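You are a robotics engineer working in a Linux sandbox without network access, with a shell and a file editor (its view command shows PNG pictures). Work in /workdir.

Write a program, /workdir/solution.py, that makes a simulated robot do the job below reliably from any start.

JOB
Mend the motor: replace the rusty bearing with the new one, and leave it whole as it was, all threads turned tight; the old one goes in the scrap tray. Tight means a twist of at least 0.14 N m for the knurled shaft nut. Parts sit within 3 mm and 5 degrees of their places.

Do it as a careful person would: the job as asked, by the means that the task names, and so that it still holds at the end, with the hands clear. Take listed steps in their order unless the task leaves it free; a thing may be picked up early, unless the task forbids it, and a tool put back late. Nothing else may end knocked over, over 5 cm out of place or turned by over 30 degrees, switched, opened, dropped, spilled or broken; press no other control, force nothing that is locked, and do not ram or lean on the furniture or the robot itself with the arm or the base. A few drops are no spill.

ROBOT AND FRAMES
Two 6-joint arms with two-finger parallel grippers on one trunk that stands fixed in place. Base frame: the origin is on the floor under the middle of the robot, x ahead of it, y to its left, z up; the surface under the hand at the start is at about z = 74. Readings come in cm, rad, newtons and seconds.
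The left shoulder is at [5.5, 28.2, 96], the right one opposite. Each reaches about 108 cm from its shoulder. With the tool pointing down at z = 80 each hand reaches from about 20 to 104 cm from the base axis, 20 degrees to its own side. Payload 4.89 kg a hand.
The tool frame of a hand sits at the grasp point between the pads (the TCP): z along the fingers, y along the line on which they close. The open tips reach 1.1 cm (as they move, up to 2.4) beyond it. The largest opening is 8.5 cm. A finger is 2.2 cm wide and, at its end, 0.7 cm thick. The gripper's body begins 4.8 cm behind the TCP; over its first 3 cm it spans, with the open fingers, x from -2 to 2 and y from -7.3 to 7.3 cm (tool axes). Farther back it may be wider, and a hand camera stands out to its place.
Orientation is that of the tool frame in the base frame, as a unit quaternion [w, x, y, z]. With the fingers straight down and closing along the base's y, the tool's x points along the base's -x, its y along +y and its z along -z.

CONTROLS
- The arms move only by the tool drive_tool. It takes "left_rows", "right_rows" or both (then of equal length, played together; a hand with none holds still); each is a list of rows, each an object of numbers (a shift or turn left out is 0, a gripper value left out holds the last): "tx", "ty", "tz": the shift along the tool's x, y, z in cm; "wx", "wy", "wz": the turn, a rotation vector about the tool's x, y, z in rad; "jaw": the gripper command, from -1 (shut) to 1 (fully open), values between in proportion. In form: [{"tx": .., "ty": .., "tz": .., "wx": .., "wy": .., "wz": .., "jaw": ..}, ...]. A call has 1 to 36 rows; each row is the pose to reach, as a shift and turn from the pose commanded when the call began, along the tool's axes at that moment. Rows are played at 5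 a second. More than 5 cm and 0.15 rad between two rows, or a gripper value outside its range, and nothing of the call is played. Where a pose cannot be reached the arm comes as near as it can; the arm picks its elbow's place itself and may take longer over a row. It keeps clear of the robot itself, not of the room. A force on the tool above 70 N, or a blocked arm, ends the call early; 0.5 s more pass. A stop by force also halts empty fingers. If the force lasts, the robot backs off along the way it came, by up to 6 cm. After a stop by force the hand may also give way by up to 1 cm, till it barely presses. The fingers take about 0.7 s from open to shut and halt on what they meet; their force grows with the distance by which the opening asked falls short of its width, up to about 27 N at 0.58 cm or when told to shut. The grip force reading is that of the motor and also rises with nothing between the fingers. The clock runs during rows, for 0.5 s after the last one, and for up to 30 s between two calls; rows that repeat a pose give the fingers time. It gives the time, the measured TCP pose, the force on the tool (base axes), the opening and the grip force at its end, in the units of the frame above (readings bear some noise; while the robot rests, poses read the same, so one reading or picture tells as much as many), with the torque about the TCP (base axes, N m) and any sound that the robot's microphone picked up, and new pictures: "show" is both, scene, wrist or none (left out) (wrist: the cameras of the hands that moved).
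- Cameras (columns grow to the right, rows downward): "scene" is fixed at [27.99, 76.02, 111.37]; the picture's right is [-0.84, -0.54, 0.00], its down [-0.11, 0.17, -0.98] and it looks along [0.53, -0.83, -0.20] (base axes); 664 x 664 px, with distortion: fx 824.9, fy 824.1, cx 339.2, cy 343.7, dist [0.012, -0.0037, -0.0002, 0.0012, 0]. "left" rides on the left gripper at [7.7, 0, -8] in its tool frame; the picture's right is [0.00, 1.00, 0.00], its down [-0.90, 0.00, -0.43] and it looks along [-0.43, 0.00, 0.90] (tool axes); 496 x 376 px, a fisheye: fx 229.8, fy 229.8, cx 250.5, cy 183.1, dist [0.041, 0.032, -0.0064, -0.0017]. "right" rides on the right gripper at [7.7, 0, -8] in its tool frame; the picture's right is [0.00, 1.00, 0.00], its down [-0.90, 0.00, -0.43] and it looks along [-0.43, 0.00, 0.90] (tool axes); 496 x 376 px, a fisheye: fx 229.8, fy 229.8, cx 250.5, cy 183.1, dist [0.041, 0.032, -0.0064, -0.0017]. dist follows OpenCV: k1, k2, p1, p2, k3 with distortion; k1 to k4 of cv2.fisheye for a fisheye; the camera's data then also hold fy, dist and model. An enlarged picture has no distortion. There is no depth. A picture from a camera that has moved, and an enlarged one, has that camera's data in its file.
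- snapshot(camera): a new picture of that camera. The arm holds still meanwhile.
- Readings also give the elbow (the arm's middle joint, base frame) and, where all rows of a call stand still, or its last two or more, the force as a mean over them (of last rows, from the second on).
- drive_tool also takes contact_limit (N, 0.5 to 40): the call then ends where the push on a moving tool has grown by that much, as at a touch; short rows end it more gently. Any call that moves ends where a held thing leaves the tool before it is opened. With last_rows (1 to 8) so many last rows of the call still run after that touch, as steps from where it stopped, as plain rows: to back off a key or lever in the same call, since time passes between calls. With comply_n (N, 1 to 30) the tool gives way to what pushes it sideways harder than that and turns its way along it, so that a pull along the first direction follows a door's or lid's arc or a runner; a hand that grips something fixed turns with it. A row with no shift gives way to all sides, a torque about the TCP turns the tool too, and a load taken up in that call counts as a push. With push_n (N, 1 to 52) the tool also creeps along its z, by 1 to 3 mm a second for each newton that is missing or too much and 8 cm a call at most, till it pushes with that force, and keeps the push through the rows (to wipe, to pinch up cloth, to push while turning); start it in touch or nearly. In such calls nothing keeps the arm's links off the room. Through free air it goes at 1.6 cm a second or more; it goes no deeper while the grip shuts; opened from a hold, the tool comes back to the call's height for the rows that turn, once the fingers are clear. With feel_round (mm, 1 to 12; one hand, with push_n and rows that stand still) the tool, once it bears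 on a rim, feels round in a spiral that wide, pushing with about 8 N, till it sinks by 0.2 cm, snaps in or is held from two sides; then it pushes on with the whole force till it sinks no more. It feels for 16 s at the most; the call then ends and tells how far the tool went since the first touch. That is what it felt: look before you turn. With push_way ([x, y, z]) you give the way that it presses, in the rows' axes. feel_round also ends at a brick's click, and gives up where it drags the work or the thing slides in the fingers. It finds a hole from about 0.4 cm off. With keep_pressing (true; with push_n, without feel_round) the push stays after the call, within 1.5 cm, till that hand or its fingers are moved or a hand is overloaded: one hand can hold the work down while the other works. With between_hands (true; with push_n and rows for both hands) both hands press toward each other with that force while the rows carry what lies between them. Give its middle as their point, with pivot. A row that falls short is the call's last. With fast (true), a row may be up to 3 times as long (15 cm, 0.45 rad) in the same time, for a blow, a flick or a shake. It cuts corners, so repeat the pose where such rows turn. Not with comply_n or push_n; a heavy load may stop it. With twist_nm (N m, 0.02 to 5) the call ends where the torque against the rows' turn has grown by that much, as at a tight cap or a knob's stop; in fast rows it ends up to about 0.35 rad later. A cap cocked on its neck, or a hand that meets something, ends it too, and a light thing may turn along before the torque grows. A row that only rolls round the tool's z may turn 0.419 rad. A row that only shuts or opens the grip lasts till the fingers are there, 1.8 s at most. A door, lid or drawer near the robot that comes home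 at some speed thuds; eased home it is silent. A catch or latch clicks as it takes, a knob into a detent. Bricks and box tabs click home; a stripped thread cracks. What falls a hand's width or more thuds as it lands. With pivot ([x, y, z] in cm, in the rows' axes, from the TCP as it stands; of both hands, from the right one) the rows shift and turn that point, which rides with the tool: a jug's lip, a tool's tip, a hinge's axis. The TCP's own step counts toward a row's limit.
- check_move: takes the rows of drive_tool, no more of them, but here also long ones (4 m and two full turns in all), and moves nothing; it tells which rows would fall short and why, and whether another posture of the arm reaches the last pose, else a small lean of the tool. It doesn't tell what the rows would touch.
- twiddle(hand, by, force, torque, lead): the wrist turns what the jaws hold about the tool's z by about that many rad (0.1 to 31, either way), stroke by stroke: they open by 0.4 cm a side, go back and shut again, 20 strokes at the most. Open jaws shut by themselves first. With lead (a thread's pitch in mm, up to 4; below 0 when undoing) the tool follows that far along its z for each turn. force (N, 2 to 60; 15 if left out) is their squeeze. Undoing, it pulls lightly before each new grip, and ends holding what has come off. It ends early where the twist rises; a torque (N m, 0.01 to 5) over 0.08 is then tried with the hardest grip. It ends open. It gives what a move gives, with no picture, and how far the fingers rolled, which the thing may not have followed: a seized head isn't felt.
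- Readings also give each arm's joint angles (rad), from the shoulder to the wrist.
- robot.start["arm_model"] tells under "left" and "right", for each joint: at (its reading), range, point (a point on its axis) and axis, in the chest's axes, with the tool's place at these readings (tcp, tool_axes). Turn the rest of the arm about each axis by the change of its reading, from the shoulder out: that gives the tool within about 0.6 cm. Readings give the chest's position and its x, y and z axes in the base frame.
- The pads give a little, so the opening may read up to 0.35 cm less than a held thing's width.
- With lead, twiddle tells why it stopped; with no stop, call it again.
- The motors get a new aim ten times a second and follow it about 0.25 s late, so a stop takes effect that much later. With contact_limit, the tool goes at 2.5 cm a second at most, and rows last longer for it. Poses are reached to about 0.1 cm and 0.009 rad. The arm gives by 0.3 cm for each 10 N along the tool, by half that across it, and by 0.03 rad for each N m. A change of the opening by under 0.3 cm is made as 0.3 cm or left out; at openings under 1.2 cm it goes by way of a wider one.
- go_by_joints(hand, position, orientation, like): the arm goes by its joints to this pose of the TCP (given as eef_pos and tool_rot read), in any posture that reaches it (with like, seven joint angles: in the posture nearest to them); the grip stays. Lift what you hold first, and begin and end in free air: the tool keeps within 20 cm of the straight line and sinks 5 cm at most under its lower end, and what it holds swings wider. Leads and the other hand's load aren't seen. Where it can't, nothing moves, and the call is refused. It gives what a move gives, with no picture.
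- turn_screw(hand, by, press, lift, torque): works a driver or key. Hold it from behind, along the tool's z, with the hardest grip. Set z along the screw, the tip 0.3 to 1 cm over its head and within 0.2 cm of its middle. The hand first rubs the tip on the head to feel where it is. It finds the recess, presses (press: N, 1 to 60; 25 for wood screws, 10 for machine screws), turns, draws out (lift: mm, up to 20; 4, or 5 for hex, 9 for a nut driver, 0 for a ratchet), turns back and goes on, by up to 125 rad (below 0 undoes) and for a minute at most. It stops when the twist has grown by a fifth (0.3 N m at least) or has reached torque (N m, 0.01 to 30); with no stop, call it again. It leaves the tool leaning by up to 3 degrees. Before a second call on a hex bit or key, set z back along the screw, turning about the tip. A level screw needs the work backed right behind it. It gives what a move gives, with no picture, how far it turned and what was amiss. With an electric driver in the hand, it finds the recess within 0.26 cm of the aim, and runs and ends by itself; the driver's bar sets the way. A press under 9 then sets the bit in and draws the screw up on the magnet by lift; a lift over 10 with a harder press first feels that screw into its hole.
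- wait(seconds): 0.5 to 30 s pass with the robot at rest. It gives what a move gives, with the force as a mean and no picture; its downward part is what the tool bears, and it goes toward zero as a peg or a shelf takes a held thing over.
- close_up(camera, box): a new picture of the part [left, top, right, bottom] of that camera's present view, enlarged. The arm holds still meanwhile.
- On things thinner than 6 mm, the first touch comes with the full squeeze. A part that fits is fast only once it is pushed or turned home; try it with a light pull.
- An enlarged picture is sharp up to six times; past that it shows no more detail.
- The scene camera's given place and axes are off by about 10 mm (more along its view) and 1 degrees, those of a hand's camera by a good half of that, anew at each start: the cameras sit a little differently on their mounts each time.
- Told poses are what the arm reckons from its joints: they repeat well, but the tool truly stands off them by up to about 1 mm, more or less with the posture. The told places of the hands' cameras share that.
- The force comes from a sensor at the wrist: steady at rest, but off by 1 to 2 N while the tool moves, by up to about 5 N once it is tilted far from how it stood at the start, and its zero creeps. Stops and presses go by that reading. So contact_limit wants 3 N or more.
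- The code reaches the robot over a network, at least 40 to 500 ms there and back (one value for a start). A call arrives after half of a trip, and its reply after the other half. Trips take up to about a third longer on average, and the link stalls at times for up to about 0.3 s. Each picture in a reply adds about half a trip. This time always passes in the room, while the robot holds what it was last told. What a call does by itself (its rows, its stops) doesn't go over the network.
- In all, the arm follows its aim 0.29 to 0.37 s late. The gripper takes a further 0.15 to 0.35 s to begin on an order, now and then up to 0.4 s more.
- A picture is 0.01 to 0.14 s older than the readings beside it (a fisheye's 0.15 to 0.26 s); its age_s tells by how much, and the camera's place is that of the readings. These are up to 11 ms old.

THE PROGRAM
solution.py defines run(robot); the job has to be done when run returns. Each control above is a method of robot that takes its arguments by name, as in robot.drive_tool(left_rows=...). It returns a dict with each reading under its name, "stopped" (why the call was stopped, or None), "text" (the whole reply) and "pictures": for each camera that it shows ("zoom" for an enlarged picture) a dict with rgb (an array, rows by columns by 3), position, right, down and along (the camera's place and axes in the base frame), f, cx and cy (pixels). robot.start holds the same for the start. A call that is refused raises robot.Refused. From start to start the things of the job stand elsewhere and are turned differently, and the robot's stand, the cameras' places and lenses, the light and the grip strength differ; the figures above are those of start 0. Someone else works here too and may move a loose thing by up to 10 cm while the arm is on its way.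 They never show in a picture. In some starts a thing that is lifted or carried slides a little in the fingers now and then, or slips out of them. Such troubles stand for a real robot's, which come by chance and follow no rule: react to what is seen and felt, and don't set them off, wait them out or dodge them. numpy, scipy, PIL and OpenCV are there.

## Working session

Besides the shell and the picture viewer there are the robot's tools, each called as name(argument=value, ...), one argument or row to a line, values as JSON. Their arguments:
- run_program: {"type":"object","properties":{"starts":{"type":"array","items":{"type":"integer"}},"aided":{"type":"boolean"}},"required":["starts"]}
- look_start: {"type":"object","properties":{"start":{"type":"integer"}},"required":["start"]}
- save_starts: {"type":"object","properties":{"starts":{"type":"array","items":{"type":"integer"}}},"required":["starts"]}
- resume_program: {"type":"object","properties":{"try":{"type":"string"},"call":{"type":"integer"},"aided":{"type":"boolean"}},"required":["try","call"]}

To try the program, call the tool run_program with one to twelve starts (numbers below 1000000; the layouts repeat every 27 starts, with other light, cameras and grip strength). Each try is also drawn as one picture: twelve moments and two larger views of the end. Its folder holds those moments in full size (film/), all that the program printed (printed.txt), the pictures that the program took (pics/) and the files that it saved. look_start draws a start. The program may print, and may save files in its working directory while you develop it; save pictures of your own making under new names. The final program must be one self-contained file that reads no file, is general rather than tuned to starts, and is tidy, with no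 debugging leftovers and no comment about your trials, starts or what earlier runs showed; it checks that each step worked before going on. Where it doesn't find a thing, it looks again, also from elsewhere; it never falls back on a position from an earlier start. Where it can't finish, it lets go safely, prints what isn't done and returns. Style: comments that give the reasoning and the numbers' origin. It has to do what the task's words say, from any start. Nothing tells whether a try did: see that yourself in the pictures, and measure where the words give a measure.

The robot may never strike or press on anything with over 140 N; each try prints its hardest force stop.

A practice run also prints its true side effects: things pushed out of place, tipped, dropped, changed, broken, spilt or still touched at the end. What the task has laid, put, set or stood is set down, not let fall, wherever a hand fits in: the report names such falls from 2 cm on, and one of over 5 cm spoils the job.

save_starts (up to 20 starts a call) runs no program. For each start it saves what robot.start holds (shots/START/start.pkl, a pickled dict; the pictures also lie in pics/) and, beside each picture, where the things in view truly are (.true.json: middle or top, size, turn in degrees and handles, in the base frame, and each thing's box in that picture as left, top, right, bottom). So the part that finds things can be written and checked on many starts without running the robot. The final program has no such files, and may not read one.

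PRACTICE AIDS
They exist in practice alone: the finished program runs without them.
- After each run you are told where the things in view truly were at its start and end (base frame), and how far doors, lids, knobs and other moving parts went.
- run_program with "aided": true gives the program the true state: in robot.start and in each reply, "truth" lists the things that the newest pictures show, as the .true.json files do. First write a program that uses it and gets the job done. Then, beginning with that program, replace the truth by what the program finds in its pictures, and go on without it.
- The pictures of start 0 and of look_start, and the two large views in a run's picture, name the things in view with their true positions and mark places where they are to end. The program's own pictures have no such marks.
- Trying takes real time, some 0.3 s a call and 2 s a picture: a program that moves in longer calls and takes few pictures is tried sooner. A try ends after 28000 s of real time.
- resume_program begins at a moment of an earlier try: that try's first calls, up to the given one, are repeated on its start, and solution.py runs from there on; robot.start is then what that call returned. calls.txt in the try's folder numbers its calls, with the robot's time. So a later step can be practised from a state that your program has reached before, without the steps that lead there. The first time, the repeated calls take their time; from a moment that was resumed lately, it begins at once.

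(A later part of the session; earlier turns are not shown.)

```bash
cd /workdir; cat src/50_scene.py src/60_handling.py
```

```text
# --------------------------------------------------------------------------------------
# What is known of the bench and of the things on it
# --------------------------------------------------------------------------------------

SHAFT_TOP = 11.4  # heights over the bench
THREAD_TOP = 9.8  # the nut's underside when it rests on the start of the thread
TRAY_FLOOR = 0.4
CELL = 0.5  # of the maps
MAP_ORIGIN, MAP_SHAPE = np.array([25.0, -80.0]), (220, 360)  # all that the arms reach ahead


def biggest(mask):
    """The largest connected patch of a mask."""
    count, labels, stats, _ = cv2.connectedComponentsWithStats(mask.astype(np.uint8))
    return labels == 1 + np.argmax(stats[1:, cv2.CC_STAT_AREA]) if count > 1 else mask


def square_of(mask, side):
    """Pose of the largest patch, if it is a square of about this side."""
    cells = np.argwhere(biggest(cv2.morphologyEx(mask.astype(np.uint8), cv2.MORPH_OPEN, np.ones((2, 2)))))
    if len(cells) * CELL ** 2 < 0.3 * side ** 2:
        return None
    middle, sides, angle = cv2.minAreaRect(cells.astype(np.float32))
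    if not all(0.85 * side < (length + 1) * CELL < 1.3 * side for length in sides):
        return None
    return Pose(np.r_[MAP_ORIGIN + CELL * (np.array(middle) - 0.5), 0], turn(Z * np.radians(angle)))


def depth_of(mask):
    """Distance of each cell from the edge of the mask."""
    return cv2.distanceTransform(mask.astype(np.uint8), cv2.DIST_L2, 5) * CELL


def look_up(layer, points):
    index = np.round((np.asarray(points)[..., :2] - MAP_ORIGIN) / CELL).astype(int)
    index = np.clip(index, 0, np.array(MAP_SHAPE) - 1)
    return layer[index[..., 0], index[..., 1]]


class Scene:
    def __init__(self):
        self.top = 74.0  # the bench's height as the task gives it, until it has been felt
        self.cells = np.dstack([MAP_ORIGIN + CELL * np.moveaxis(np.indices(MAP_SHAPE), 0, -1), np.zeros(MAP_SHAPE)])
        self.teal, self.pale, self.free = np.zeros((3, *MAP_SHAPE), bool)  # ever, ever, when last seen
        self.inland = np.zeros(MAP_SHAPE)  # distance from the bench's edge
        self.motor = self.tray = self.leaflet = None  # poses at z = 0, under the thing's middle
        self.where = {}  # poses of the parts that are not in a hand

    def on_axis(self, height):
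        return at_height(self.motor.p, self.top + height)

    def on_shaft(self, part, pose):
        return apart(part.middle(pose), self.motor.p) < 0.5 and pose.lean < 0.25 and pose.p[2] > self.top + 3

    def on_bench(self, pose):
        """Upright, and on the bench itself."""
        return pose.lean < 0.14 and abs(pose.p[2] - self.top) < 0.4

    def in_tray(self, point):
        return np.abs(self.tray.local(point)[:2]).max() < 5.2 and point[2] < self.top + 2.5

    # Solids

    def ground(self, clutter=0.0):
        """What things lie on: the bench (raised by the clutter), the motor's 9 x 9 plate, the tray's floor."""
        slabs = [(Pose([80, 0, 0]), 200, clutter), (self.motor, 4.5, 0.8), (self.tray, 6.5, TRAY_FLOOR)]
        return [Solid(pose.shifted(Z * (self.top - 20)), half, half, 20 + height)
                for pose, half, height in slabs if pose is not None]

    def things(self, without=None):
        """All else that is known to stand about."""
        solids = [solid for part, pose in self.where.items() if part is not without for solid in part.solids(pose)]
        if self.motor is not None:
            # Post, flange, stator and shaft, as (radius, from, to); and the plate's four bolts.
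            for radius, low, high in ((1.3, 0.8, 3.3), (2.7, 3.3, 3.9), (2.3, 3.9, 5.9), (0.41, 5.9, SHAFT_TOP)):
                solids.append(Solid(Pose(self.on_axis((low + high) / 2)), radius, (high - low) / 2))
            solids += [Solid(Pose(self.motor(np.array([x, y, self.top + 1]))), 0.5, 0.25)
                       for x in (-3.4, 3.4) for y in (-3.4, 3.4)]
        if self.tray is not None:  # 13 x 13 x 2.8
            solids += [Solid(self.tray * Pose(level(a) * 6.35 + Z * (self.top + 1.4), turn(Z * a)), 0.3, 6.5, 1.4)
                       for a in np.arange(4) * np.pi / 2]
        if self.leaflet is not None:  # a tent 42 wide and 28 high whose front leans back 15 degrees or more
            front = self.leaflet * Pose(Z * self.top, turn(Y * np.radians(15)))
            solids.append(Solid(front * Pose([6, 0, 15]), 6, 23, 15))
        return solids

    def hazards(self):
        """For travel: a loose thing up to 3 cm high may lie anywhere, and the shaft counts as stout."""
        stout = [] if self.motor is None else [Solid(Pose(self.on_axis(0)), 3, SHAFT_TOP)]
        return self.ground(2.4) + self.things() + stout

    # Reading wide pictures

    def plan(self, view, height):
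        """The picture's colour masks, laid on a level plane, and which cells it shows."""
        points = self.cells + Z * (self.top + height)
        steep = unit(points - view.pose.p)[..., 2] < -0.5
        seen = view.shows(points) & view.past_hand(points) & steep
        return colour_masks(sample(view.rgb, view.project(points)), view.bench) & seen, seen

    def learn(self, view):
        """Take in the bench's extent, its free places and the tray from a wide picture."""
        masks, seen = self.plan(view, 0)
        self.free = np.where(seen, cv2.medianBlur(masks[TEAL].astype(np.uint8), 3) > 0, self.free)
        self.teal |= self.free
        self.pale |= masks[GREY]
        if self.teal.any():
            outline = cv2.convexHull(np.argwhere(biggest(self.teal))[:, ::-1].astype(np.int32))
            self.inland = depth_of(cv2.fillConvexPoly(np.zeros(MAP_SHAPE, np.uint8), outline, 1))
        self.tray = square_of(self.plan(view, 1.4)[0][RED] & (self.inland > 0), 13) or self.tray

    def find_plate(self, view):
        """The motor's plate; pictures of it on the leaflet have no bench beside them."""
        masks, _ = self.plan(view, 0.8)
        beside_bench = depth_of(~masks[TEAL]) < 5
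        return square_of(masks[ORANGE] & beside_bench & (self.inland > 0), 9)

    def find_leaflet(self):
        """Its foot is a line 42 long behind the motor, with bench before it and paper after it."""
        best, self.leaflet = 12, None  # at least 12 cm of it must show
        back, along = np.meshgrid(np.arange(4, 20, CELL), np.arange(-45.0, 46), indexing='ij')
        for angle in np.arange(-0.5, 0.5, 0.02):
            points = Pose(self.motor.p, turn(Z * angle))(np.dstack([back, along, 0 * back]))
            before, after = (look_up(self.teal, points + level(angle) * way) * 1.0 for way in (-0.6, 0.6))
            score = before * (1 - after) * look_up(self.pale, points + level(angle) * 0.6) - 0.5 * after
            score = cv2.blur(score, (41, 1), borderType=cv2.BORDER_CONSTANT) * 41
            index = np.unravel_index(score.argmax(), score.shape)
            if score[index] > best:
                best, self.leaflet = score[index], Pose(points[index], turn(Z * angle))

    def suspects(self, part, view):
        """Places in a wide picture where a patch has the part's colour and size, likeliest first."""
        height = 0.4 + 0.6 * part.radius
        mask = self.plan(view, height)[0][part.colour].astype(np.float32)
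        u, v = CELL * (np.indices((45, 45)) - 22)
        strength = np.zeros(MAP_SHAPE, np.float32)
        for angle in np.arange(18) * np.pi / 18 if part is PROPELLER else [0]:
            along, aside = u * np.cos(angle) + v * np.sin(angle), v * np.cos(angle) - u * np.sin(angle)
            off = np.hypot(np.maximum(np.abs(along) - (part.span - part.radius), 0), aside) / part.radius
            core, rim = off < 0.85, (off > 1.4) & (off < 2.0)
            strength = np.maximum(strength, cv2.filter2D(mask, -1, core / core.sum() - rim / rim.sum()))
        peaks = (strength == cv2.dilate(strength, np.ones((7, 7)))) & (strength > 0.07) & (self.inland > 0)
        points = self.cells[peaks][np.argsort(-strength[peaks])] + Z * (self.top + height)
        # Patches that a known thing accounts for come last: the part may still lie on top of it.
        explained = hidden(points, view.pose.p, self.things(part)) | (gap(points, self.things(part)) < 0.3)
        found = []
        for point in np.vstack([points[~explained][:8], points[explained][:2]]):
            if all(apart(point, other) > 2 for other in found):
                found.append(point)
        return found


# --------------------------------------------------------------------------------------
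# Moving about, finding parts, picking them up and putting them down
# --------------------------------------------------------------------------------------

YAWS = np.arange(-10, 11) * 0.25  # the wrist rolls a good 2.5 rad either way
TILT_LIMITS = -0.45, 1.1  # beyond these the camera or the hand's back comes too near the bench
TILTS = np.r_[-0.45:1:0.15, 1.1]
RIGHTS_ITSELF = 0.35  # every part falls onto its base from this lean; the least stable does from 0.68


class Handler:
    def __init__(self, robot):
        self.robot, self.scene = robot, Scene()
        self.left, self.right = Arm(robot, 'left'), Arm(robot, 'right')
        self.arm = self.left  # the one at work; the other keeps out of the way
        self.last_seen = {}

    # Travel

    def safe(self, pose, opening=None):
        """The pose, raised as far as it takes to be 1 cm clear of everything."""
        arm, rises = self.arm, np.arange(0, 32, 0.5)
        room = arm.clearance(pose, opening or arm.opening, self.scene.hazards(), rises[:, None] * Z, arm.load_hull())
        blocked = np.flatnonzero(room < 1)
        return pose.shifted(Z * (rises[blocked[-1]] + 0.5 if len(blocked) else 0))

    def feasible(self, pose, opening=None):
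        """The safe pose nearest to this one that the arm reaches, or None."""
        inward = unit(at_height(self.arm.base - pose.p, 0))
        tries = (self.safe(pose.shifted(inward * step), opening) for step in range(0, 40, 2))
        return next((each for each in tries if self.arm.reaches(each)), None)

    def travel(self, goal):
        """Go up, across and down.  A load stays as low as is safe, where a slip does least harm."""
        arm = self.arm
        start, angles = arm.pose, np.array([angles_of(arm.pose.R), angles_of(goal.R)])
        n = int(max(apart(start.p, goal.p) / 2.2, np.abs(angles[1] - angles[0]).sum() / 0.12)) + 1
        path = []
        for s in np.linspace(0, 1, n + 1):
            point = start.p + s * (goal.p - start.p)
            if arm.load is not None:
                point[2] = min(start.p[2], goal.p[2])
            path.append(self.safe(Pose(point, attitude(*(angles[0] + s * (angles[1] - angles[0]))))))
        heights = [max(pose.p[2] for pose in path[max(i - 1, 0):i + 2]) for i in range(n + 1)]
        path = [Pose(at_height(pose.p, z), pose.R) for pose, z in zip(path, heights)]
        if n == 1:
            path[0] = self.safe(start)
        above = self.safe(goal)
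        arrived = arm.follow(path[:-1] + (path[-1:] if n > 1 else []) + [above])
        if arrived and above.p[2] > goal.p[2]:
            arrived = arm.follow([goal], contact_limit=6)
        if not arrived or np.linalg.norm(arm.pose.p - goal.p) > 1:
            raise Mishap(f'the {arm.side} hand was held up on its way')

    def withdraw(self):
        """Take the working hand up and back to its own side."""
        rest = Pose(at_height(self.arm.base + X * 44, self.scene.top + 30), DOWN)
        if apart(self.arm.pose.p, rest.p) > 2:
            self.travel(rest)

    def use(self, arm):
        if arm is not self.arm:
            self.withdraw()
            self.arm = arm

    def arm_for(self, point):
        """The left arm wherever it can both pick and lift, else the right."""
        for arm in (self.left, self.right):
            if all(arm.reaches(Pose(point + Z * rise, DOWN)) for rise in (2, 13)):
                return arm
        return None

    # Looking

    def overview(self, point, height, yaw=0.0):
        """A wide picture from about this far over a place; None if it shows no bench."""
        pose = self.feasible(Pose(at_height(point, self.scene.top + height), attitude(yaw)), OPEN)
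        if pose is None:
            return None
        self.travel(pose)
        if self.arm.load is None:
            self.arm.grip(OPEN)
        view = self.arm.snapshot()
        if view.bench is None:
            return None
        self.scene.learn(view)
        return view

    def calibrate(self, part, pose):
        """Find how the camera truly sits, on a part of known height; its pose, or None.

        Turning the hand round the part tells the camera's place from the part's.  Near and far
        views tell a turn of the camera from a shift, and views from the side show its roll.
        """
        arm, blockers, middle, shots = self.arm, self.scene.things(part), part.middle(pose), []
        for x, y, rise, yaw in ((-5, 8, 13, 0), (-5, -8, 13, 0), (-1, 0, 7, 1.45), (-1, 0, 7, -1.45), (-1, 0, 7, 0)):
            goal = self.feasible(Pose(middle + turn(Z * yaw) @ [x, y, rise], attitude(yaw)))
            if goal is None:
                continue
            self.travel(goal)
            view = arm.close_up(middle, part.span + 3.5)
            found, score = fit(part, view, [pose], disc(3, 0.13), blockers, leeway(1.0, 0.02, 0.02))
            if score > GOOD_FIT:
                shots.append((view.pose * arm.fix.inverse(), view.pose.local(part.middle(found))))

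        def misfit(unknowns):
            # The arm stands off by up to 0.1, a picture's depth is 6 times as unsure, and the
            # task puts the camera's error at about 0.5 cm and 0.01 rad.
            fix, target = Pose(unknowns[:3], turn(unknowns[3:6])), at_height(unknowns[6:], middle[2])
            errors = [((told * fix).local(target) - seen, unit(seen)) for told, seen in shots]
            errors = [(error - 0.83 * ray * (error @ ray)) / 0.05 for error, ray in errors]
            return np.concatenate(errors + [unknowns[:3] / 0.5, unknowns[3:6] / 0.01])

        if len(shots) < 4:
            return None
        solution = least_squares(misfit, np.r_[np.zeros(6), middle[:2]])
        if np.abs(solution.fun).max() > 5:  # the part did not stay where it was
            return None
        arm.fix, arm.calibrated = Pose(solution.x[:3], turn(solution.x[3:6])), True
        return part.placed(at_height(solution.x[6:], middle[2]), pose.R)

    def look_at(self, part, pose, wish, avoid=None):
        """A close-up from over the part, with the yaw near to the wish and well away from 'avoid'."""
        arm, scene, middle, options = self.arm, self.scene, part.middle(pose), []
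        blockers, back = scene.things(part), 0 if pose.lean < 0.25 else 2.5
        for yaw in np.r_[wish, YAWS[::2]]:
            for rise in (0, 5):
                over = middle + Z * (part.height / 2 + (9 if part is PROPELLER else 6) + rise) - level(yaw) * back
                tool = self.safe(Pose(over, attitude(yaw)))
                if arm.reaches(tool) and (avoid is None or abs(wrap(yaw - avoid)) > 0.9):
< truncated lines 285-331 >
...elf.look_at(part, pose, self.yaw_for(part, pose)), R)
        arm = self.arm_for(part.middle(pose))
        if arm is None:
            return None
        self.use(arm)
        if not arm.calibrated:
            self.overview(pose.p, 16)
            pose = self.calibrate(part, pose)
            if pose is None:
                return None
        views = [self.look_at(part, pose, self.yaw_for(part, pose))]
        pose = self.fit_lying(part, views[0], part.middle(pose), 2, pose.R)
        if pose is None:
            return None
        blockers, play = scene.things(part), leeway(0.3, 0.1, 0.1)
        if scene.on_bench(pose):
            # The bench's height is better known than the depth that one picture gives.
            ray = unit(views[0].pose.p - part.middle(pose))
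            pose = pose.shifted(ray * (scene.top - pose.p[2]) / ray[2])
            return Pose(pose.p, turn(Z * heading(pose.R[:, 0])))
        # Anything else gets a second view, which settles its height and which end is its top.
        views.append(self.look_at(part, pose, self.yaw_for(part, pose), avoid=arm.yaw))
        cuts = [view.aimed(part.middle(pose), part.span + 2.5, 40 / np.sqrt(part.span)) for view in views]
        guesses = [pose, self.fit_lying(part, views[1], part.middle(pose), 1.5, pose.R)]
        guesses = [part.placed(part.middle(guess), guess.R * way)
                   for guess in guesses if guess is not None for way in ([1, 1, 1], [1, -1, -1])]
        guesses = [refine(part, guess, cuts, blockers, play) for guess in guesses]
        scores = [np.mean([quality(part, guess, cut, blockers) for cut in cuts]) for guess in guesses]
        return part.righted(guesses[np.argmax(scores)]) if max(scores) > 0.75 * GOOD_FIT else None

    def spot(self, part, view):
        """Poses of whatever passes for the part in a wide picture and in a close-up from the same place."""
        for point in self.scene.suspects(part, view):
            pose = self.fit_lying(part, self.arm.close_up(point, part.span + 4), point, 2.5)
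            if pose is not None:
                return pose
        return None

    def search(self, part):
        """Look for a part from several sides, first round where it was last, then over the whole bench."""
        scene, motor = self.scene, self.scene.motor.p
        last = self.last_seen.get(part, motor)
        lookouts = [(last - X * 3, 19, 0), (last, 19, -1.5), (last, 19, 1.5), (motor + [-8, -25, 0], 26, 0),
                    (motor + [-5, 28, 0], 26, 0), (motor + [4, 12, 0], 17, -1.8), (motor + [4, -12, 0], 17, 1.8)]
        for point, height, yaw in lookouts:
            self.use(self.left)
            view = self.overview(point, height, yaw)
            if view is None:
                continue
            pose = self.spot(part, view)
            if pose is None and apart(point, motor) < 15:
                pose = self.fit_on_shaft(part, self.arm.close_up(scene.on_axis(part.seat + 2), part.span + 3), np.eye(3))
            if pose is not None:
                scene.where[part] = pose
                pose = self.inspect(part, pose)
                del scene.where[part]
            if pose is not None:
                return pose
        raise Stuck(f'the {part.name} is nowhere to be seen within reach')

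    def locate(self, part):
        """Where the part is right now."""
        where = self.scene.where
        pose = self.inspect(part, where[part]) if part in where else None
        if pose is None:
            if part in where:
                self.last_seen[part] = where.pop(part).p
            print(f'Looking for the {part.name}.')
            pose = self.search(part)
        where[part] = pose
        return pose

    # Picking up

    @staticmethod
    def yaw_for(part, pose):
        """The likely yaw of the grip: along the blades, or with the camera at a fallen part's top."""
        if part is PROPELLER:
            return wrap(heading(pose.R[:, 0]) + 0.4, np.pi) - 0.4
        if np.sin(pose.lean) < 0.25:
            return 0.0
        yaw = heading(-pose.axis)
        return yaw if abs(yaw) < YAWS[-1] else wrap(yaw, np.pi)

    @staticmethod
    def grasps(part, pose):
        """Ways to take a part, as (cost, tool pose, width between the fingers)."""
        on_side, width = abs(pose.axis[2]) < 0.3, 2 * part.radius
        if part is PROPELLER:
            lines = [(heading(pose.R[:, 0]), part.height if on_side else width, 0)]
        elif np.sin(pose.lean) < 0.2:
            lines = [(yaw, width, 0) for yaw in np.arange(12) * np.pi / 12]
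        else:  # across the bore, or else by the faces, which only serves to move it
            lines = [(heading(pose.axis), width, 0)]
            lines += [(heading(pose.axis) + np.pi / 2, part.height, 6)] * (on_side and part is not CAP)
        usual = finger_reach(width) - part.hold + part.height / 2  # of the tips past the middle
        depths = (usual, usual - 0.2) if pose.lean < 0.2 else (1.0, 0.55, 0.3)
        for line, width, penalty in lines:
            for yaw in (yaw for yaw in wrap(line + np.array([0, np.pi])) if abs(yaw) < YAWS[-1] + 0.2):
                for tilt in TILTS:
                    # The tilt that would stand the part upright, and the lean that would be left.
                    R = attitude(yaw, tilt)
                    needed = np.arctan2(pose.axis @ R[:, 0], -pose.axis @ R[:, 2])
                    needed = wrap(needed - 0.3, np.pi) + 0.3 if part.reversible else needed
                    left = abs(needed - np.clip(needed, *TILT_LIMITS))
                    cost = penalty + 4 * max(left - RIGHTS_ITSELF, 0) + abs(tilt) + 1.5 * min(abs(needed), 1.5)
                    for aside in (0, 0.4, -0.4, 0.8, -0.8):
                        for rank, depth in enumerate(depths):
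                            tcp = part.middle(pose) + R @ [aside, 0, depth - finger_reach(width)]
                            yield cost + 0.15 * abs(yaw + 0.1) + abs(aside) + 0.3 * rank, Pose(tcp, R), width

    def plan_grasp(self, part, pose):
        """The cheapest grasp that has room, with wide margins if possible: tool pose, width, opening."""
        arm, ground, things = self.arm, self.scene.ground(), self.scene.things(part)
        options = sorted(self.grasps(part, pose), key=lambda option: option[0])
        blades = part.solids(pose)[1:]
        for spare, margin, dearest in ((1.4, 0.5, 0.6), (0.8, 0.2, 2), (1.2, 0.3, 20), (0.6, 0.05, 20)):
            for cost, tool, width in options:
                if cost > options[0][0] + dearest:
                    break
                way_in = [-tool.axis * back + Z * up for back, up in ((0, 0), (1.5, 0), (3, 0), (4.5, 0), (4.5, 3), (4.5, 7))]
                if (arm.clearance(tool, width, ground)[0] > 0.04 and arm.reaches(tool)
                        and arm.clearance(tool, width + spare, things + blades, way_in).min() > min(margin, spare / 2)
                        and arm.clearance(tool, width, things)[0] > margin
                        and arm.reaches(self.safe(tool.shifted(way_in[3])))):
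                    return tool, width, width + spare
        raise Mishap(f'there is no room to grip the {part.name}')

    def close_on(self, part, width):
        """Grip the part that is between the fingers."""
        arm = self.arm
        # 1.1 short of its width gives the full squeeze, and after a slip the fingers stay off the shaft.
        arm.grip(max(width - 1.1, 0))
        if not 0.9 * width - 0.35 < arm.opening < width + 0.35:  # facets and soft pads read less
            arm.release()
            raise Mishap(f'the fingers did not close on the {part.name}')
        held = arm.pose.inverse() * self.scene.where.pop(part)
        arm.load, arm.held = part, held.shifted(-Y * part.middle(held)[1])  # the fingers centre it

    def pick(self, part):
        """Pick up a part that has just been located."""
        arm = self.arm
        tool, width, opening = self.plan_grasp(part, self.scene.where[part])
        before = tool.shifted(-tool.axis * 4.5)
        arm.grip(opening)
        self.travel(before)
        arm.follow([tool], contact_limit=5)
        if np.linalg.norm(arm.pose.p - tool.p) > 0.35:
            arm.follow([before])
            raise Mishap(f'the fingers met something on their way to the {part.name}')
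        self.close_on(part, width)
        if tool.axis[2] > -0.99:  # a slanted grip comes out the way it went in
            arm.follow([before], contact_limit=15)

    def check_load(self):
        """Measure how the part sits in the fingers, as it may have slid or swung; gives the view."""
        arm, part = self.arm, self.arm.load
        view = arm.close_up((arm.pose * arm.held)(Z * part.height / 3), part.span + part.height / 2 + 1.5)
        middle, R = part.middle(arm.pose * arm.held), arm.pose.R
        shifts = (disc(part.height / 2 + 1.4, 0.1) @ turn(X * np.pi / 2).T + Z * 0.5) @ R.T
        play = leeway((0.3, 0.1, 0.3), (0.03, 0.1), 0.1, R)
        for swings in ([0], np.arange(-12, 13) * 0.25):
            guesses = [part.placed(middle, R @ turn(Y * swing) @ arm.held.R @ spin)
                       for swing in swings for spin in spins(part) if spin[0, 0] > 0.85]
            pose, score = fit(part, view, guesses, shifts, self.scene.things(), play)
            if score > GOOD_FIT:
                arm.held = arm.pose.inverse() * pose
                return view
        arm.drive([{}])  # raises if the fingers have closed on nothing meanwhile
        return None

    # Putting down

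    def bench_spots(self, part):
        """Free places on the bench and their costs: near the motor, and far from the edges."""
        scene = self.scene
        spots = scene.on_axis(0) + disc(45, 1.5)
        distance, inland = np.linalg.norm(spots - scene.on_axis(0), axis=1), look_up(scene.inland, spots)
        good = (distance > 9 + part.radius) & (inland > 5) & (look_up(depth_of(scene.free), spots) > part.radius + 2)
        good &= gap(spots + Z, scene.things()) > part.radius + 3
        return spots[good], (distance + 1.2 * np.maximum(15 - inland, 0))[good]

    def plan_rest(self, spots, costs, taker=None):
        """A tool pose that sets the load on one of the spots, as upright as can be; or None."""
        arm, part, scene = self.arm, self.arm.load, self.scene
        hull, tips = arm.held(part.hull()), hand_balls(arm.opening)[0][hand_balls(arm.opening)[1] == 0]
        things, ground, room = scene.things(), scene.ground(), depth_of(scene.free)
        if taker is not None:
            good = [taker.reaches(Pose(spot + unit(spot - taker.base) * 2 + Z * 14, DOWN)) for spot in spots]
            spots, costs = spots[good], costs[good]
        options = []
        for tilt, roll in [(tilt, 0) for tilt in TILTS] + [(0, 0.6), (0, -0.6)]:
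            lean = part.righted(Pose(np.zeros(3), attitude(0, tilt, roll) @ arm.held.R)).lean
            cost = 80 * max(lean - RIGHTS_ITSELF, 0) + 25 * lean + 8 * abs(tilt) + 20 * abs(roll)
            for yaw in np.r_[arm.yaw, YAWS]:
                R = attitude(yaw, tilt, roll)
                offset = at_height(-R @ part.middle(arm.held), -(np.vstack([hull, tips]) @ R[2]).min())
                options.append((cost + 4 * abs(yaw - arm.yaw), Pose(offset, R)))
        pairs = np.add.outer([cost for cost, _ in options], costs)
        ups, hopeless = np.arange(0, 12, 2)[:, None] * Z, set()
        for i, k in zip(*np.unravel_index(np.argsort(pairs, axis=None), pairs.shape)):
            tool = options[i][1].shifted(spots[k])
            if i in hopeless or not arm.reaches(tool) or not arm.reaches(tool.shifted(Z * 13)):
                continue
            if arm.clearance(tool, arm.opening, ground[:1])[0] < -0.01:
                hopeless.add(i)
            elif ((part is not PROPELLER or look_up(room, tool(hull)).min() > 1.5)
                  and gap(tool(hull) + ups[:, None], things).min() > (2.5 if part is PROPELLER else 1.5)
                  and arm.clearance(tool, arm.opening + 1.4, things, ups).min() > 0.9):
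                return tool
        return None

    def set_down(self, rest, height, colour):
        """Take the load to a planned rest on ground of this height and colour; false if it is not fit."""
        arm, part, scene = self.arm, self.arm.load, self.scene
        planned = arm.held
        self.travel(self.safe(rest))
        view = self.check_load()
        spot = at_height(part.middle(rest * planned), scene.top + height)
        if view is not None:
            points = spot + disc(part.radius + 0.8, 0.4)
            points = points[view.visible(points, part.solids(arm.pose * arm.held)) & view.past_hand(points)]
            if len(points) > 10:
                masks = colour_masks(sample(view.rgb, view.project(points)[None]), view.bench)
                if masks[colour].mean() < 0.75:
                    scene.free &= np.linalg.norm(scene.cells - at_height(spot, 0), axis=-1) > part.radius + 1
                    return False
            if planned.axis @ arm.held.axis < np.cos(RIGHTS_ITSELF):
                return False

        def clearance():
            points = np.vstack([arm.held(part.hull()), hand_balls(arm.opening)[0]])
            return arm.pose(points)[:, 2].min() - spot[2]

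        arm.lower(clearance())
        if clearance() > 0.6 and self.check_load() is not None and clearance() > 0.6:
            scene.free &= np.linalg.norm(scene.cells - at_height(spot, 0), axis=-1) > part.radius + 1
            return False
        pose = part.righted(arm.pose * arm.held)
        R = turn(Z * heading(pose.R[:, 0])) if pose.lean < 0.7 else pose.R
        arm.release()
        scene.where[part] = part.placed(at_height(part.middle(pose), spot[2] + part.sag(R)), R)
        return True

    def park(self, taker=None):
        """Set the load down on a free part of the bench that the taker reaches too."""
        for _ in range(4):
            rest = self.plan_rest(*self.bench_spots(self.arm.load), taker or self.left)
            if rest is None:
                self.overview(self.scene.motor.p + [-6, 10, 0], 20)
            elif self.set_down(rest, 0, TEAL):
                return
        raise Stuck(f'there is no place to set down the {self.arm.load.name}')

    def recover(self):
        """After a mishap: note where a lost part went, or set down one that is still held."""
        arm, part, scene = self.arm, self.arm.load, self.scene
        if part is None:
            return
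        arm.read(self.robot.wait(seconds=1))  # for the fingers to close, or a fallen part to come to rest
        if not arm.empty:
            self.park()
            return
        arm.load = None
        arm.grip(2 * part.radius + 1.4)
        self.last_seen[part] = arm.pose.p
        if apart(arm.pose.p, scene.motor.p) < 1:  # most likely it slid down the shaft
            scene.where[part] = Pose(scene.on_axis(part.seat), turn(Z * heading((arm.pose * arm.held).R[:, 0])))
```

```bash
cd /workdir; cat src/70_job.py; cat dev/common.py dev/views.py dev/t_scene.py
```

```text
# --------------------------------------------------------------------------------------
# The job
# --------------------------------------------------------------------------------------

PITCH = 0.125  # of the shaft's thread
STROKE = np.radians(225)  # a multiple of 45 degrees, so each new grip meets the same kind of facet
LEAD = PITCH * STROKE / (2 * np.pi)
TIGHT = 0.28  # N m: twice what is asked, since the sensor is off by up to 0.04; it meets a hard stop here
SEATED = 0.25  # a part's height is measured to about 0.1; the task allows 0.3
TRUE_TURN = np.radians(2.5)  # half of what the task allows


class Repair(Handler):
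    def __init__(self, robot):
        super().__init__(robot)
        self.home = {}  # the turn of bell and propeller as found
        self.tight = self.scrapped = False
        self.cap_pushes, self.snapped = 0, False

    def persist(self, step, *parts):
        """Repeat a step, each time from a fresh look, till it reports that it is done."""
        trouble = 'it would not go'
        for _ in range(14):
            try:
                self.recover()
                if step(*parts):
                    return
            except Mishap as mishap:
                trouble = str(mishap)
                print(f'Trying again: {trouble}.')
        raise Stuck(trouble)

    # Getting one's bearings

    def get_bearings(self):
        """Find the motor, feel the bench, calibrate the left camera and note how things stand."""
        scene, left = self.scene, self.left
        self.arm = self.right
        self.use(left)
        for x, y in ((70, 18), (80, 12), (65, -5), (72, 42), (55, 15)):  # spread over what the arm reaches
            view = self.overview((x, y), 32)
            scene.motor = view and scene.find_plate(view)
            if scene.motor is not None:
                break
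        else:
            raise Stuck('the motor is nowhere to be seen')
        motor = scene.motor.p
        self.overview(motor + [-3, 12, 0], 30)
        self.overview(motor + [-3, -14, 0], 30)
        scene.find_leaflet()
        # Till it has been measured, the propeller may point any way.
        scene.where = {CAP: Pose(scene.on_axis(CAP.seat))}
        self.feel_bench()

        self.overview(motor - X * 5, 24)
        cap = Pose(scene.on_axis(CAP.seat))
        cap, score = fit(CAP, left.close_up(cap.p, 6), [cap], disc(4, 0.15), [], leeway((1, 1, 0.1), 0.02, 0))
        if score < GOOD_FIT:
            raise Mishap('the cap does not show on the motor')
        scene.motor = Pose(at_height(cap.p, 0), scene.motor.R)
        cap = scene.where[CAP] = Pose(scene.on_axis(CAP.seat))
        cap = self.calibrate(CAP, cap)
        if cap is None:
            raise Mishap('the views of the cap do not agree')
        scene.motor = Pose(at_height(cap.p, 0), scene.motor.R)

        scene.where = {part: Pose(scene.on_axis(part.seat)) for part in (CAP, NUT)}
        scene.teal[:] = scene.pale[:] = False  # map it anew with the calibrated camera
        self.overview(motor - X * 3, 21)
        for part in (PROPELLER, BELL):
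            pose = self.fit_on_shaft(part, left.close_up(scene.on_axis(part.seat), part.span + 3), np.eye(3))
            if pose is None:
                raise Mishap(f'the {part.name} does not show on the motor')
            self.home[part] = turn(Z * heading(pose.R[:, 0]))
            scene.where[part] = Pose(scene.on_axis(part.seat), self.home[part])
        scene.where[OLD] = Pose(scene.on_axis(OLD.seat))
        # Nothing is taken apart before the new bearing and the tray have been found.
        for offset in ((-5, 20, 0), (-5, -22, 0), (-12, 0, 0), (2, -35, 0), (2, 38, 0)):
            view = self.overview(motor + offset, 26)
            pose = self.spot(NEW, view) if view and NEW not in scene.where else None
            if pose is not None:
                scene.where[NEW] = Pose(at_height(pose.p, scene.top)) if pose.lean < 0.2 else pose
            if offset[1] <= 0 and NEW in scene.where and scene.tray is not None:
                break
        else:
            raise Mishap('the new bearing or the tray is nowhere to be seen')
        scene.find_leaflet()
        return True

    def feel_bench(self):
        """Touch the bench on a free spot; the grips pass only 0.14 cm over it."""
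        scene, arm = self.scene, self.arm
        spots, costs = self.bench_spots(BELL)
        costs += 100 * (np.linalg.norm(spots - scene.on_axis(0), axis=1) < PROPELLER.span + 8)
        spot = next((spot for spot in spots[np.argsort(costs)] if self.arm_for(spot + X * 3) is arm), None)
        if spot is None:
            raise Mishap('no free spot shows on the bench')
        arm.grip(2.5)
        self.travel(Pose(spot + Z * 18, DOWN))
        self.travel(Pose(spot + Z * 7, DOWN))
        heights = []
        for _ in range(6):
            if arm.lower(arm.pose.p[2] - finger_reach(arm.opening) - (heights or [scene.top])[-1]):
                heights.append(arm.pose.p[2] - finger_reach(arm.opening))
                arm.shift(Z * 0.5)
            if len(heights) > 1 and abs(heights[-1] - heights[-2]) < 0.1:
                scene.top = np.mean(heights[-2:])
                arm.shift(Z * 15)
                return
        raise Mishap('the bench could not be felt')

    # At the shaft

    def reach_shaft(self, part, yaw):
        """Bring the open fingers round a part that is on the shaft."""
        arm, scene = self.arm, self.scene
        height = scene.where[part].p[2] - scene.top
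        height = part.seat if height < part.seat + SEATED else height
        tool = Pose(scene.on_axis(height + part.hold), attitude(yaw))
        arm.grip(2 * part.radius + 1.4)
        self.travel(self.safe(tool))
        arm.follow([tool], contact_limit=5)
        if np.linalg.norm(arm.pose.p - tool.p) > 0.35:
            raise Mishap(f'the fingers met something on their way to the {part.name}')
        return tool

    def unscrew(self):
        """Undo the nut stroke by stroke till it follows a light pull; ends holding it."""
        arm = self.arm
        tool = self.reach_shaft(NUT, -STROKE / 2)
        for _ in range(20):
            self.close_on(NUT, 2 * NUT.radius)
            arm.roll(-STROKE, sink=-LEAD)
            tool = tool.shifted(Z * LEAD)
            nearly_off = tool.p[2] - NUT.hold - self.scene.top > THREAD_TOP - 0.5 * LEAD
            if nearly_off and arm.shift(Z * 0.6, step=0.1, contact_limit=6):
                return
            self.regrip(tool)
        raise Mishap('the nut does not come off')

    def regrip(self, tool):
        """Let go of the nut and roll back to the start of a stroke."""
        arm = self.arm
        self.scene.where[NUT] = Pose(tool.p - Z * NUT.hold)
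        arm.release()
        arm.roll(arm.yaw - angles_of(tool.R)[0])
        arm.follow([tool])

    def screw_down(self):
        """Run the nut down and tighten it till the wrist feels TIGHT."""
        arm, scene = self.arm, self.scene
        tool = self.reach_shaft(NUT, STROKE / 2)
        lowest = scene.top + NUT.seat + NUT.hold
        for _ in range(18):
            zero = arm.twist
            self.close_on(NUT, 2 * NUT.radius)
            # Full speed only while the seat is surely more than a stroke away.
            far = tool.p[2] - lowest > 3 * LEAD
            sink = LEAD if tool.p[2] > lowest else 0.0
            if not arm.roll(STROKE, 0.41 if far else 0.12, sink, twist_nm=0.1):
                # Near the seat the twist is read at rest; the last steps add 0.15 N m at most.
                while arm.yaw > -YAWS[-1] and arm.twist - zero < TIGHT:
                    arm.roll(0.03 if arm.twist - zero > 0.13 else 0.1)
            self.tight = arm.twist - zero >= TIGHT
            tool = tool.shifted(-Z * sink)
            if self.tight:
                arm.release()
                scene.where[NUT] = Pose(scene.on_axis(NUT.seat))
                return
            self.regrip(tool)
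        raise Mishap('the nut does not come tight')

    def take(self, part):
        """Get a part that has just been located into the hand, from the shaft or from anywhere else."""
        arm, scene = self.arm, self.scene
        pose = scene.where[part]
        if not scene.on_shaft(part, pose):
            self.pick(part)
            return
        if part is NUT:
            self.unscrew()
        else:
            self.reach_shaft(part, self.yaw_for(part, pose))
            self.close_on(part, 2 * part.radius)
        # Straight up till its underside has passed the tip.  The cap's fit lets go at about 10 N.
        rise = scene.top + SHAFT_TOP + 0.5 - (arm.pose * arm.held).p[2]
        if not arm.shift(Z * rise, contact_limit=35):
            scene.where[part] = arm.pose * arm.held
            arm.release()
            raise Mishap(f'the {part.name} does not come off the shaft')
        if part is NUT:
            arm.roll(arm.yaw)

    def over_shaft(self, height):
        """The tool pose that holds the load upright on the shaft's line, turned as it was found."""
        arm, part = self.arm, self.arm.load
        held = part.righted(Pose(np.zeros(3), DOWN) * arm.held)
        axis = np.cross(held.axis, Z)
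        upright = turn(unit(axis) * held.lean)
        yaws = [0.0]
        if part.period:  # the very same turn if the wrist has it, else one that looks the same
            yaw = heading(self.home[part][:, 0]) - heading(upright @ held.R[:, 0])
            yaws = sorted(wrap(yaw + np.arange(0, 2 * np.pi, part.period)), key=lambda each: abs(each - arm.yaw))
        R = turn(Z * next(yaw for yaw in yaws if abs(yaw) < 2)) @ upright
        return Pose(self.scene.on_axis(height) - R @ held.p, R @ DOWN)

    def press_home(self):
        """Let the load feel its way onto the shaft and down to its seat, and let go."""
        arm, part, scene = self.arm, self.arm.load, self.scene
        seat, force = THREAD_TOP if part is NUT else part.seat, 8
        if part is CAP:  # it snaps on under about 10 N
            force, self.cap_pushes = 20 + 4 * min(self.cap_pushes, 3), self.cap_pushes + 1
        for _ in range(3):  # the bell may stop at the shaft's tip, and once more on the stator
            arm.drive([{}] * 4, push_n=force, feel_round=4, push_way=(-arm.pose.R[2]).tolist())
            self.snapped = part is CAP and any(sound in arm.text.partition('heard')[2] for sound in ('snap', 'click'))
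            height = part.middle(arm.pose * arm.held)[2] - part.height / 2 - scene.top
            if height < seat + 0.3:
                break
        bore = 3.0 if part is BELL else 0.0  # how high its bore begins
        if height + bore > SHAFT_TOP - 0.3:
            raise Mishap(f'the {part.name} did not find the shaft')
        R = turn(Z * heading((arm.pose * arm.held).R[:, 0]))
        arm.release()
        scene.where[part] = Pose(scene.on_axis(seat), R)

    def mount(self):
        """Put the load on the shaft; false if it sits too badly in the fingers for that."""
        arm, part = self.arm, self.arm.load

        def square():
            held = part.righted(Pose(np.zeros(3), DOWN) * arm.held)
            # The fingers must not reach below the part, and must have 0.3 cm of it.
            depth = finger_reach(arm.opening) + held.p[2]
            return held.lean < 0.2 and -0.15 < -depth + 0.0 + 0.1 and -depth < part.height - 0.3

        if not square():
            return False
        self.travel(self.safe(self.over_shaft(SHAFT_TOP)))
        if self.check_load() is None or not square():
            return False
        entry = self.over_shaft(SHAFT_TOP + 0.3 - (3.0 if part is BELL else 0.0))
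        arm.follow([Pose(at_height(entry.p, arm.pose.p[2]), entry.R)])
        arm.follow([entry], contact_limit=4)
        self.press_home()
        return True

    def askew(self, part, pose):
        """How far a part on the shaft is turned from how it was found."""
        return wrap(heading(pose.R[:, 0]) - heading(self.home[part][:, 0]), part.period) if part.period else 0.0

    # The steps; each begins with a look and is repeated till that look shows it done

    def take_off(self, part):
        pose = self.locate(part)
        if self.scene.on_bench(pose) and apart(pose.p, self.scene.motor.p) > part.span + 6:
            return True
        self.take(part)
        self.park()
        return False

    def scrap(self):
        scene = self.scene
        pose = self.locate(OLD)
        if self.scrapped:
            self.overview(scene.tray.p - X * 4, 18)
            if scene.in_tray(OLD.middle(pose)):
                return True
        self.scrapped = False
        self.take(OLD)
        for _ in range(3):
            offsets = disc(3, 1)
            spots, costs = scene.tray.p + Z * (scene.top + TRAY_FLOOR) + offsets, 4 * np.linalg.norm(offsets, axis=1)
            rest = self.plan_rest(spots, costs)
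            if rest is None:
                break
            self.scrapped = self.set_down(rest, TRAY_FLOOR, RED)
            if self.scrapped:
                return False
            self.overview(scene.tray.p - X * 4, 18)  # the tray is not where it was
        self.park(self.right if self.arm is self.left else self.left)  # for the other hand
        return False

    def put_on(self, part):
        scene = self.scene
        pose = self.locate(part)
        if not scene.on_shaft(part, pose):
            self.take(part)
            if self.arm is not self.left or not self.mount():
                self.park()
            return False
        height = pose.p[2] - scene.top
        seated = abs(height - part.seat) < SEATED and abs(self.askew(part, pose)) < TRUE_TURN
        if part is NUT and self.tight and not seated:  # tight too high up: off and on again
            self.tight = False
            self.take(NUT)
            self.park()
        elif part is NUT and not self.tight and height < THREAD_TOP + 0.3:
            self.screw_down()
        elif seated and (part is not CAP or self.snapped or self.cap_pushes > 2):
            return True
        else:
            self.reach_shaft(part, self.yaw_for(part, pose))
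            self.close_on(part, 2 * part.radius)
            if part.period:
                self.arm.roll(self.askew(part, pose), 0.1)
            self.press_home()
        return False

    def true_propeller(self):
        """The propeller spins freely and may have been nudged; turn it back by a blade."""
        arm, scene = self.left, self.scene
        pose = self.locate(PROPELLER)
        askew = self.askew(PROPELLER, pose)
        if abs(askew) < TRUE_TURN:
            return True
        # The blade is widest 5 cm out.  Take the one that stays farther from the leaflet.
        now = wrap(heading(pose.R[:, 0]) - askew / 2 - np.pi + 0.3, np.pi) + np.pi - 0.3 + askew / 2
        yaw = wrap(now - askew / 2, np.pi) + askew / 2
        arc = [Pose(scene.on_axis(PROPELLER.seat + 2.3) + level(now - back) * 5.2, attitude(yaw - back))
               for back in np.linspace(0, askew, 2 + int(abs(askew) / 0.08))]
        arm.grip(4.2)
        self.travel(arc[0])
        arm.grip(2.0)
        arm.follow(arc[1:], contact_limit=15)
        arm.grip(4.2)
        scene.where[PROPELLER] = Pose(pose.p, turn(-Z * askew) @ pose.R)
        return False

    def clear_hands(self):
        """Set down what may still be held, and take the hand away."""
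        try:
            self.recover()
        except (Mishap, Stuck):
            arm = self.arm
            if arm.load is not None:  # no good place: straight down till it rests on something
                part, arm.load = arm.load, None
                arm.follow([Pose(at_height(arm.pose.p, self.scene.top), arm.pose.R)], contact_limit=4)
                arm.grip(2 * part.radius + 1.4)
        self.withdraw()


def run(robot):
    job = Repair(robot)
    steps = [('find the motor, the new bearing and the tray', job.get_bearings)]
    steps += [(f'take off the {part.name}', job.take_off, part) for part in (CAP, NUT, PROPELLER, BELL)]
    steps += [('put the rusty bearing in the tray', job.scrap)]
    steps += [(f'put on the {part.name}', job.put_on, part) for part in (NEW, BELL, PROPELLER, NUT, CAP)]
    steps += [('set the propeller as it was', job.true_propeller)]
    try:
        while steps:
            job.persist(*steps[0][1:])
            print('Done:', steps.pop(0)[0])
    except (Stuck, robot.Refused) as reason:
        print(f'Giving up: {reason}. Not done:', '; '.join(step[0] for step in steps))
    try:
        job.clear_hands()
    except (Mishap, robot.Refused) as reason:
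        print(f'The hand is not clear: {reason}.')
import sys,glob,time,pickle; sys.path.insert(0,'/workdir/dev')
for _f in sorted(glob.glob('/workdir/src/[1-7]*.py')): exec(compile(open(_f).read(),_f,'exec'))
from views import load, mont
np.set_printoptions(precision=3,suppress=True,linewidth=170)
RUNS=('012_start0','012_start5','012_start9','012_start12','012_start17','012_start26')
NAMES=dict(cap='spinner cap',nut='knurled shaft nut',prop='long propeller',bell='motor bell',old='rusty bearing',new='new bearing',tray='scrap tray')
PARTS=dict(cap=CAP,nut=NUT,prop=PROPELLER,bell=BELL,old=OLD,new=NEW)
def tipz(w): return 1.1+np.sqrt(5.75**2-(3.7-(8.5-w)/2)**2)-4.4
def mk(v,fix=Pose(np.zeros(3)),bench=None):
    pic=v['pic']; T=Pose(v['p'],v['R']); w=v['w']
    return View(pic['rgb'],Pose(pic['position'],np.c_[pic['right'],pic['down'],pic['along']])*fix,[pic['f'],pic.get('fy',pic['f'])],[pic['cx'],pic['cy']],pic.get('dist'),bench,T,w)
def truth(v,k):
    for t in v['truth'] or []:
        if t['name']==NAMES[k]: return t
def tpose(v,k):
    t=truth(v,k)
    if t is None: return None
    return Pose(np.r_[t['centre'][:2],t['foot_top_z'][0]],turn(Z*np.radians(t['yaw'])))
def draw(view,part,pose,bl=[],img=None,col=(0,255,0)):
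    img=view.rgb.copy() if img is None else img
    P,uv,ac,_=view.edges_of(part,pose,bl,96)
    for u in uv: cv2.circle(img,tuple(np.round(u*16).astype(int)),12,col,-1,cv2.LINE_AA,4)
    return img
def play(*s): return np.diag(np.array(s,float))
import pickle,cv2,numpy as np,sys
def load(d):
    V=pickle.load(open(f'/workdir/runs/{d}/views.pkl','rb'))
    for v in V:
        v['pic']['rgb']=cv2.imdecode(v['pic']['png'],1); v['run']=d
    return V
def mont(ims,cols,size,out='/workdir/dev/a.png',labels=None):
    o=[]
    for n,i in enumerate(ims):
        k=size/max(i.shape[:2]); i=cv2.resize(i,None,fx=k,fy=k,interpolation=cv2.INTER_AREA if k<1 else cv2.INTER_CUBIC)
        if not o: shape=i.shape
        b=np.zeros((max(shape[0],1),size,3),np.uint8); h=min(i.shape[0],b.shape[0]); b[:h,:min(size,i.shape[1])]=i[:h,:size,::-1]
        if labels: cv2.putText(b,str(labels[n]),(3,14),0,0.45,(0,255,255),1)
        o.append(b)
    while len(o)%cols: o.append(o[0]*0)
    cv2.imwrite(out,np.vstack([np.hstack(o[i:i+cols]) for i in range(0,len(o),cols)]))
from common import *
print([(w,round(finger_reach(w),2),round(tipz(w),2)) for w in (0,2.2,5.5,8.5)])
class R0: pass
r=R0(); r.start=pickle.load(open('../shots/3/start.pkl','rb'))
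for side in('left','right'):
    a=Arm(r,side); print(a.base,a.stem,a.aside,a.link,a.length,a.wrist(a.pose),r.start[side+'_joint angles'][-1])
    for z in(76.5,89,105): print(z,max(d for d in np.arange(70,100,.1) if a.reaches(Pose(at_height(a.base+X*d,z),DOWN))))
FIX=pickle.load(open('fix.pkl','rb')); ims=[]
for run in RUNS:
    V=load(run); x=FIX[run]; fix=Pose(x[:3],turn(x[3:])); B=bench_tone(V[1]['pic']['rgb']); sc=Scene()
    v=mk(V[1],fix,B); t0=time.time(); sc.learn(v); sc.motor=sc.find_plate(v); print(run,'motor',sc.motor and sc.motor.p, tpose(V[2],'cap').p,'tray',sc.tray and (sc.tray.p,np.degrees(heading(sc.tray.R[:,0]))),(truth(V[0],'tray') or {}).get('centre'))
    sc.motor=Pose(at_height(tpose(V[2],'cap').p,0))
    for w in V:
        if w['tag'] in('wide_nut','wide_bell'): sc.learn(mk(w,fix,B))
    sc.find_leaflet(); L=[t for w in V for t in w['truth'] if t['name']=='motor leaflet'][0]
    print('  leaflet',sc.leaflet and (sc.leaflet.p,np.degrees(heading(sc.leaflet.R[:,0]))),L['centre'],L['size'],L['yaw'],'susp',np.round(sc.suspects(NEW,v),1).tolist(),(truth(V[1],'new') or {}).get('centre'),round(time.time()-t0,2))
    im=np.dstack([sc.pale*200,sc.free*120+sc.teal*80,np.minimum(sc.inland*20,255)]).astype(np.uint8); ims.append(im)
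mont(ims,3,600)
```

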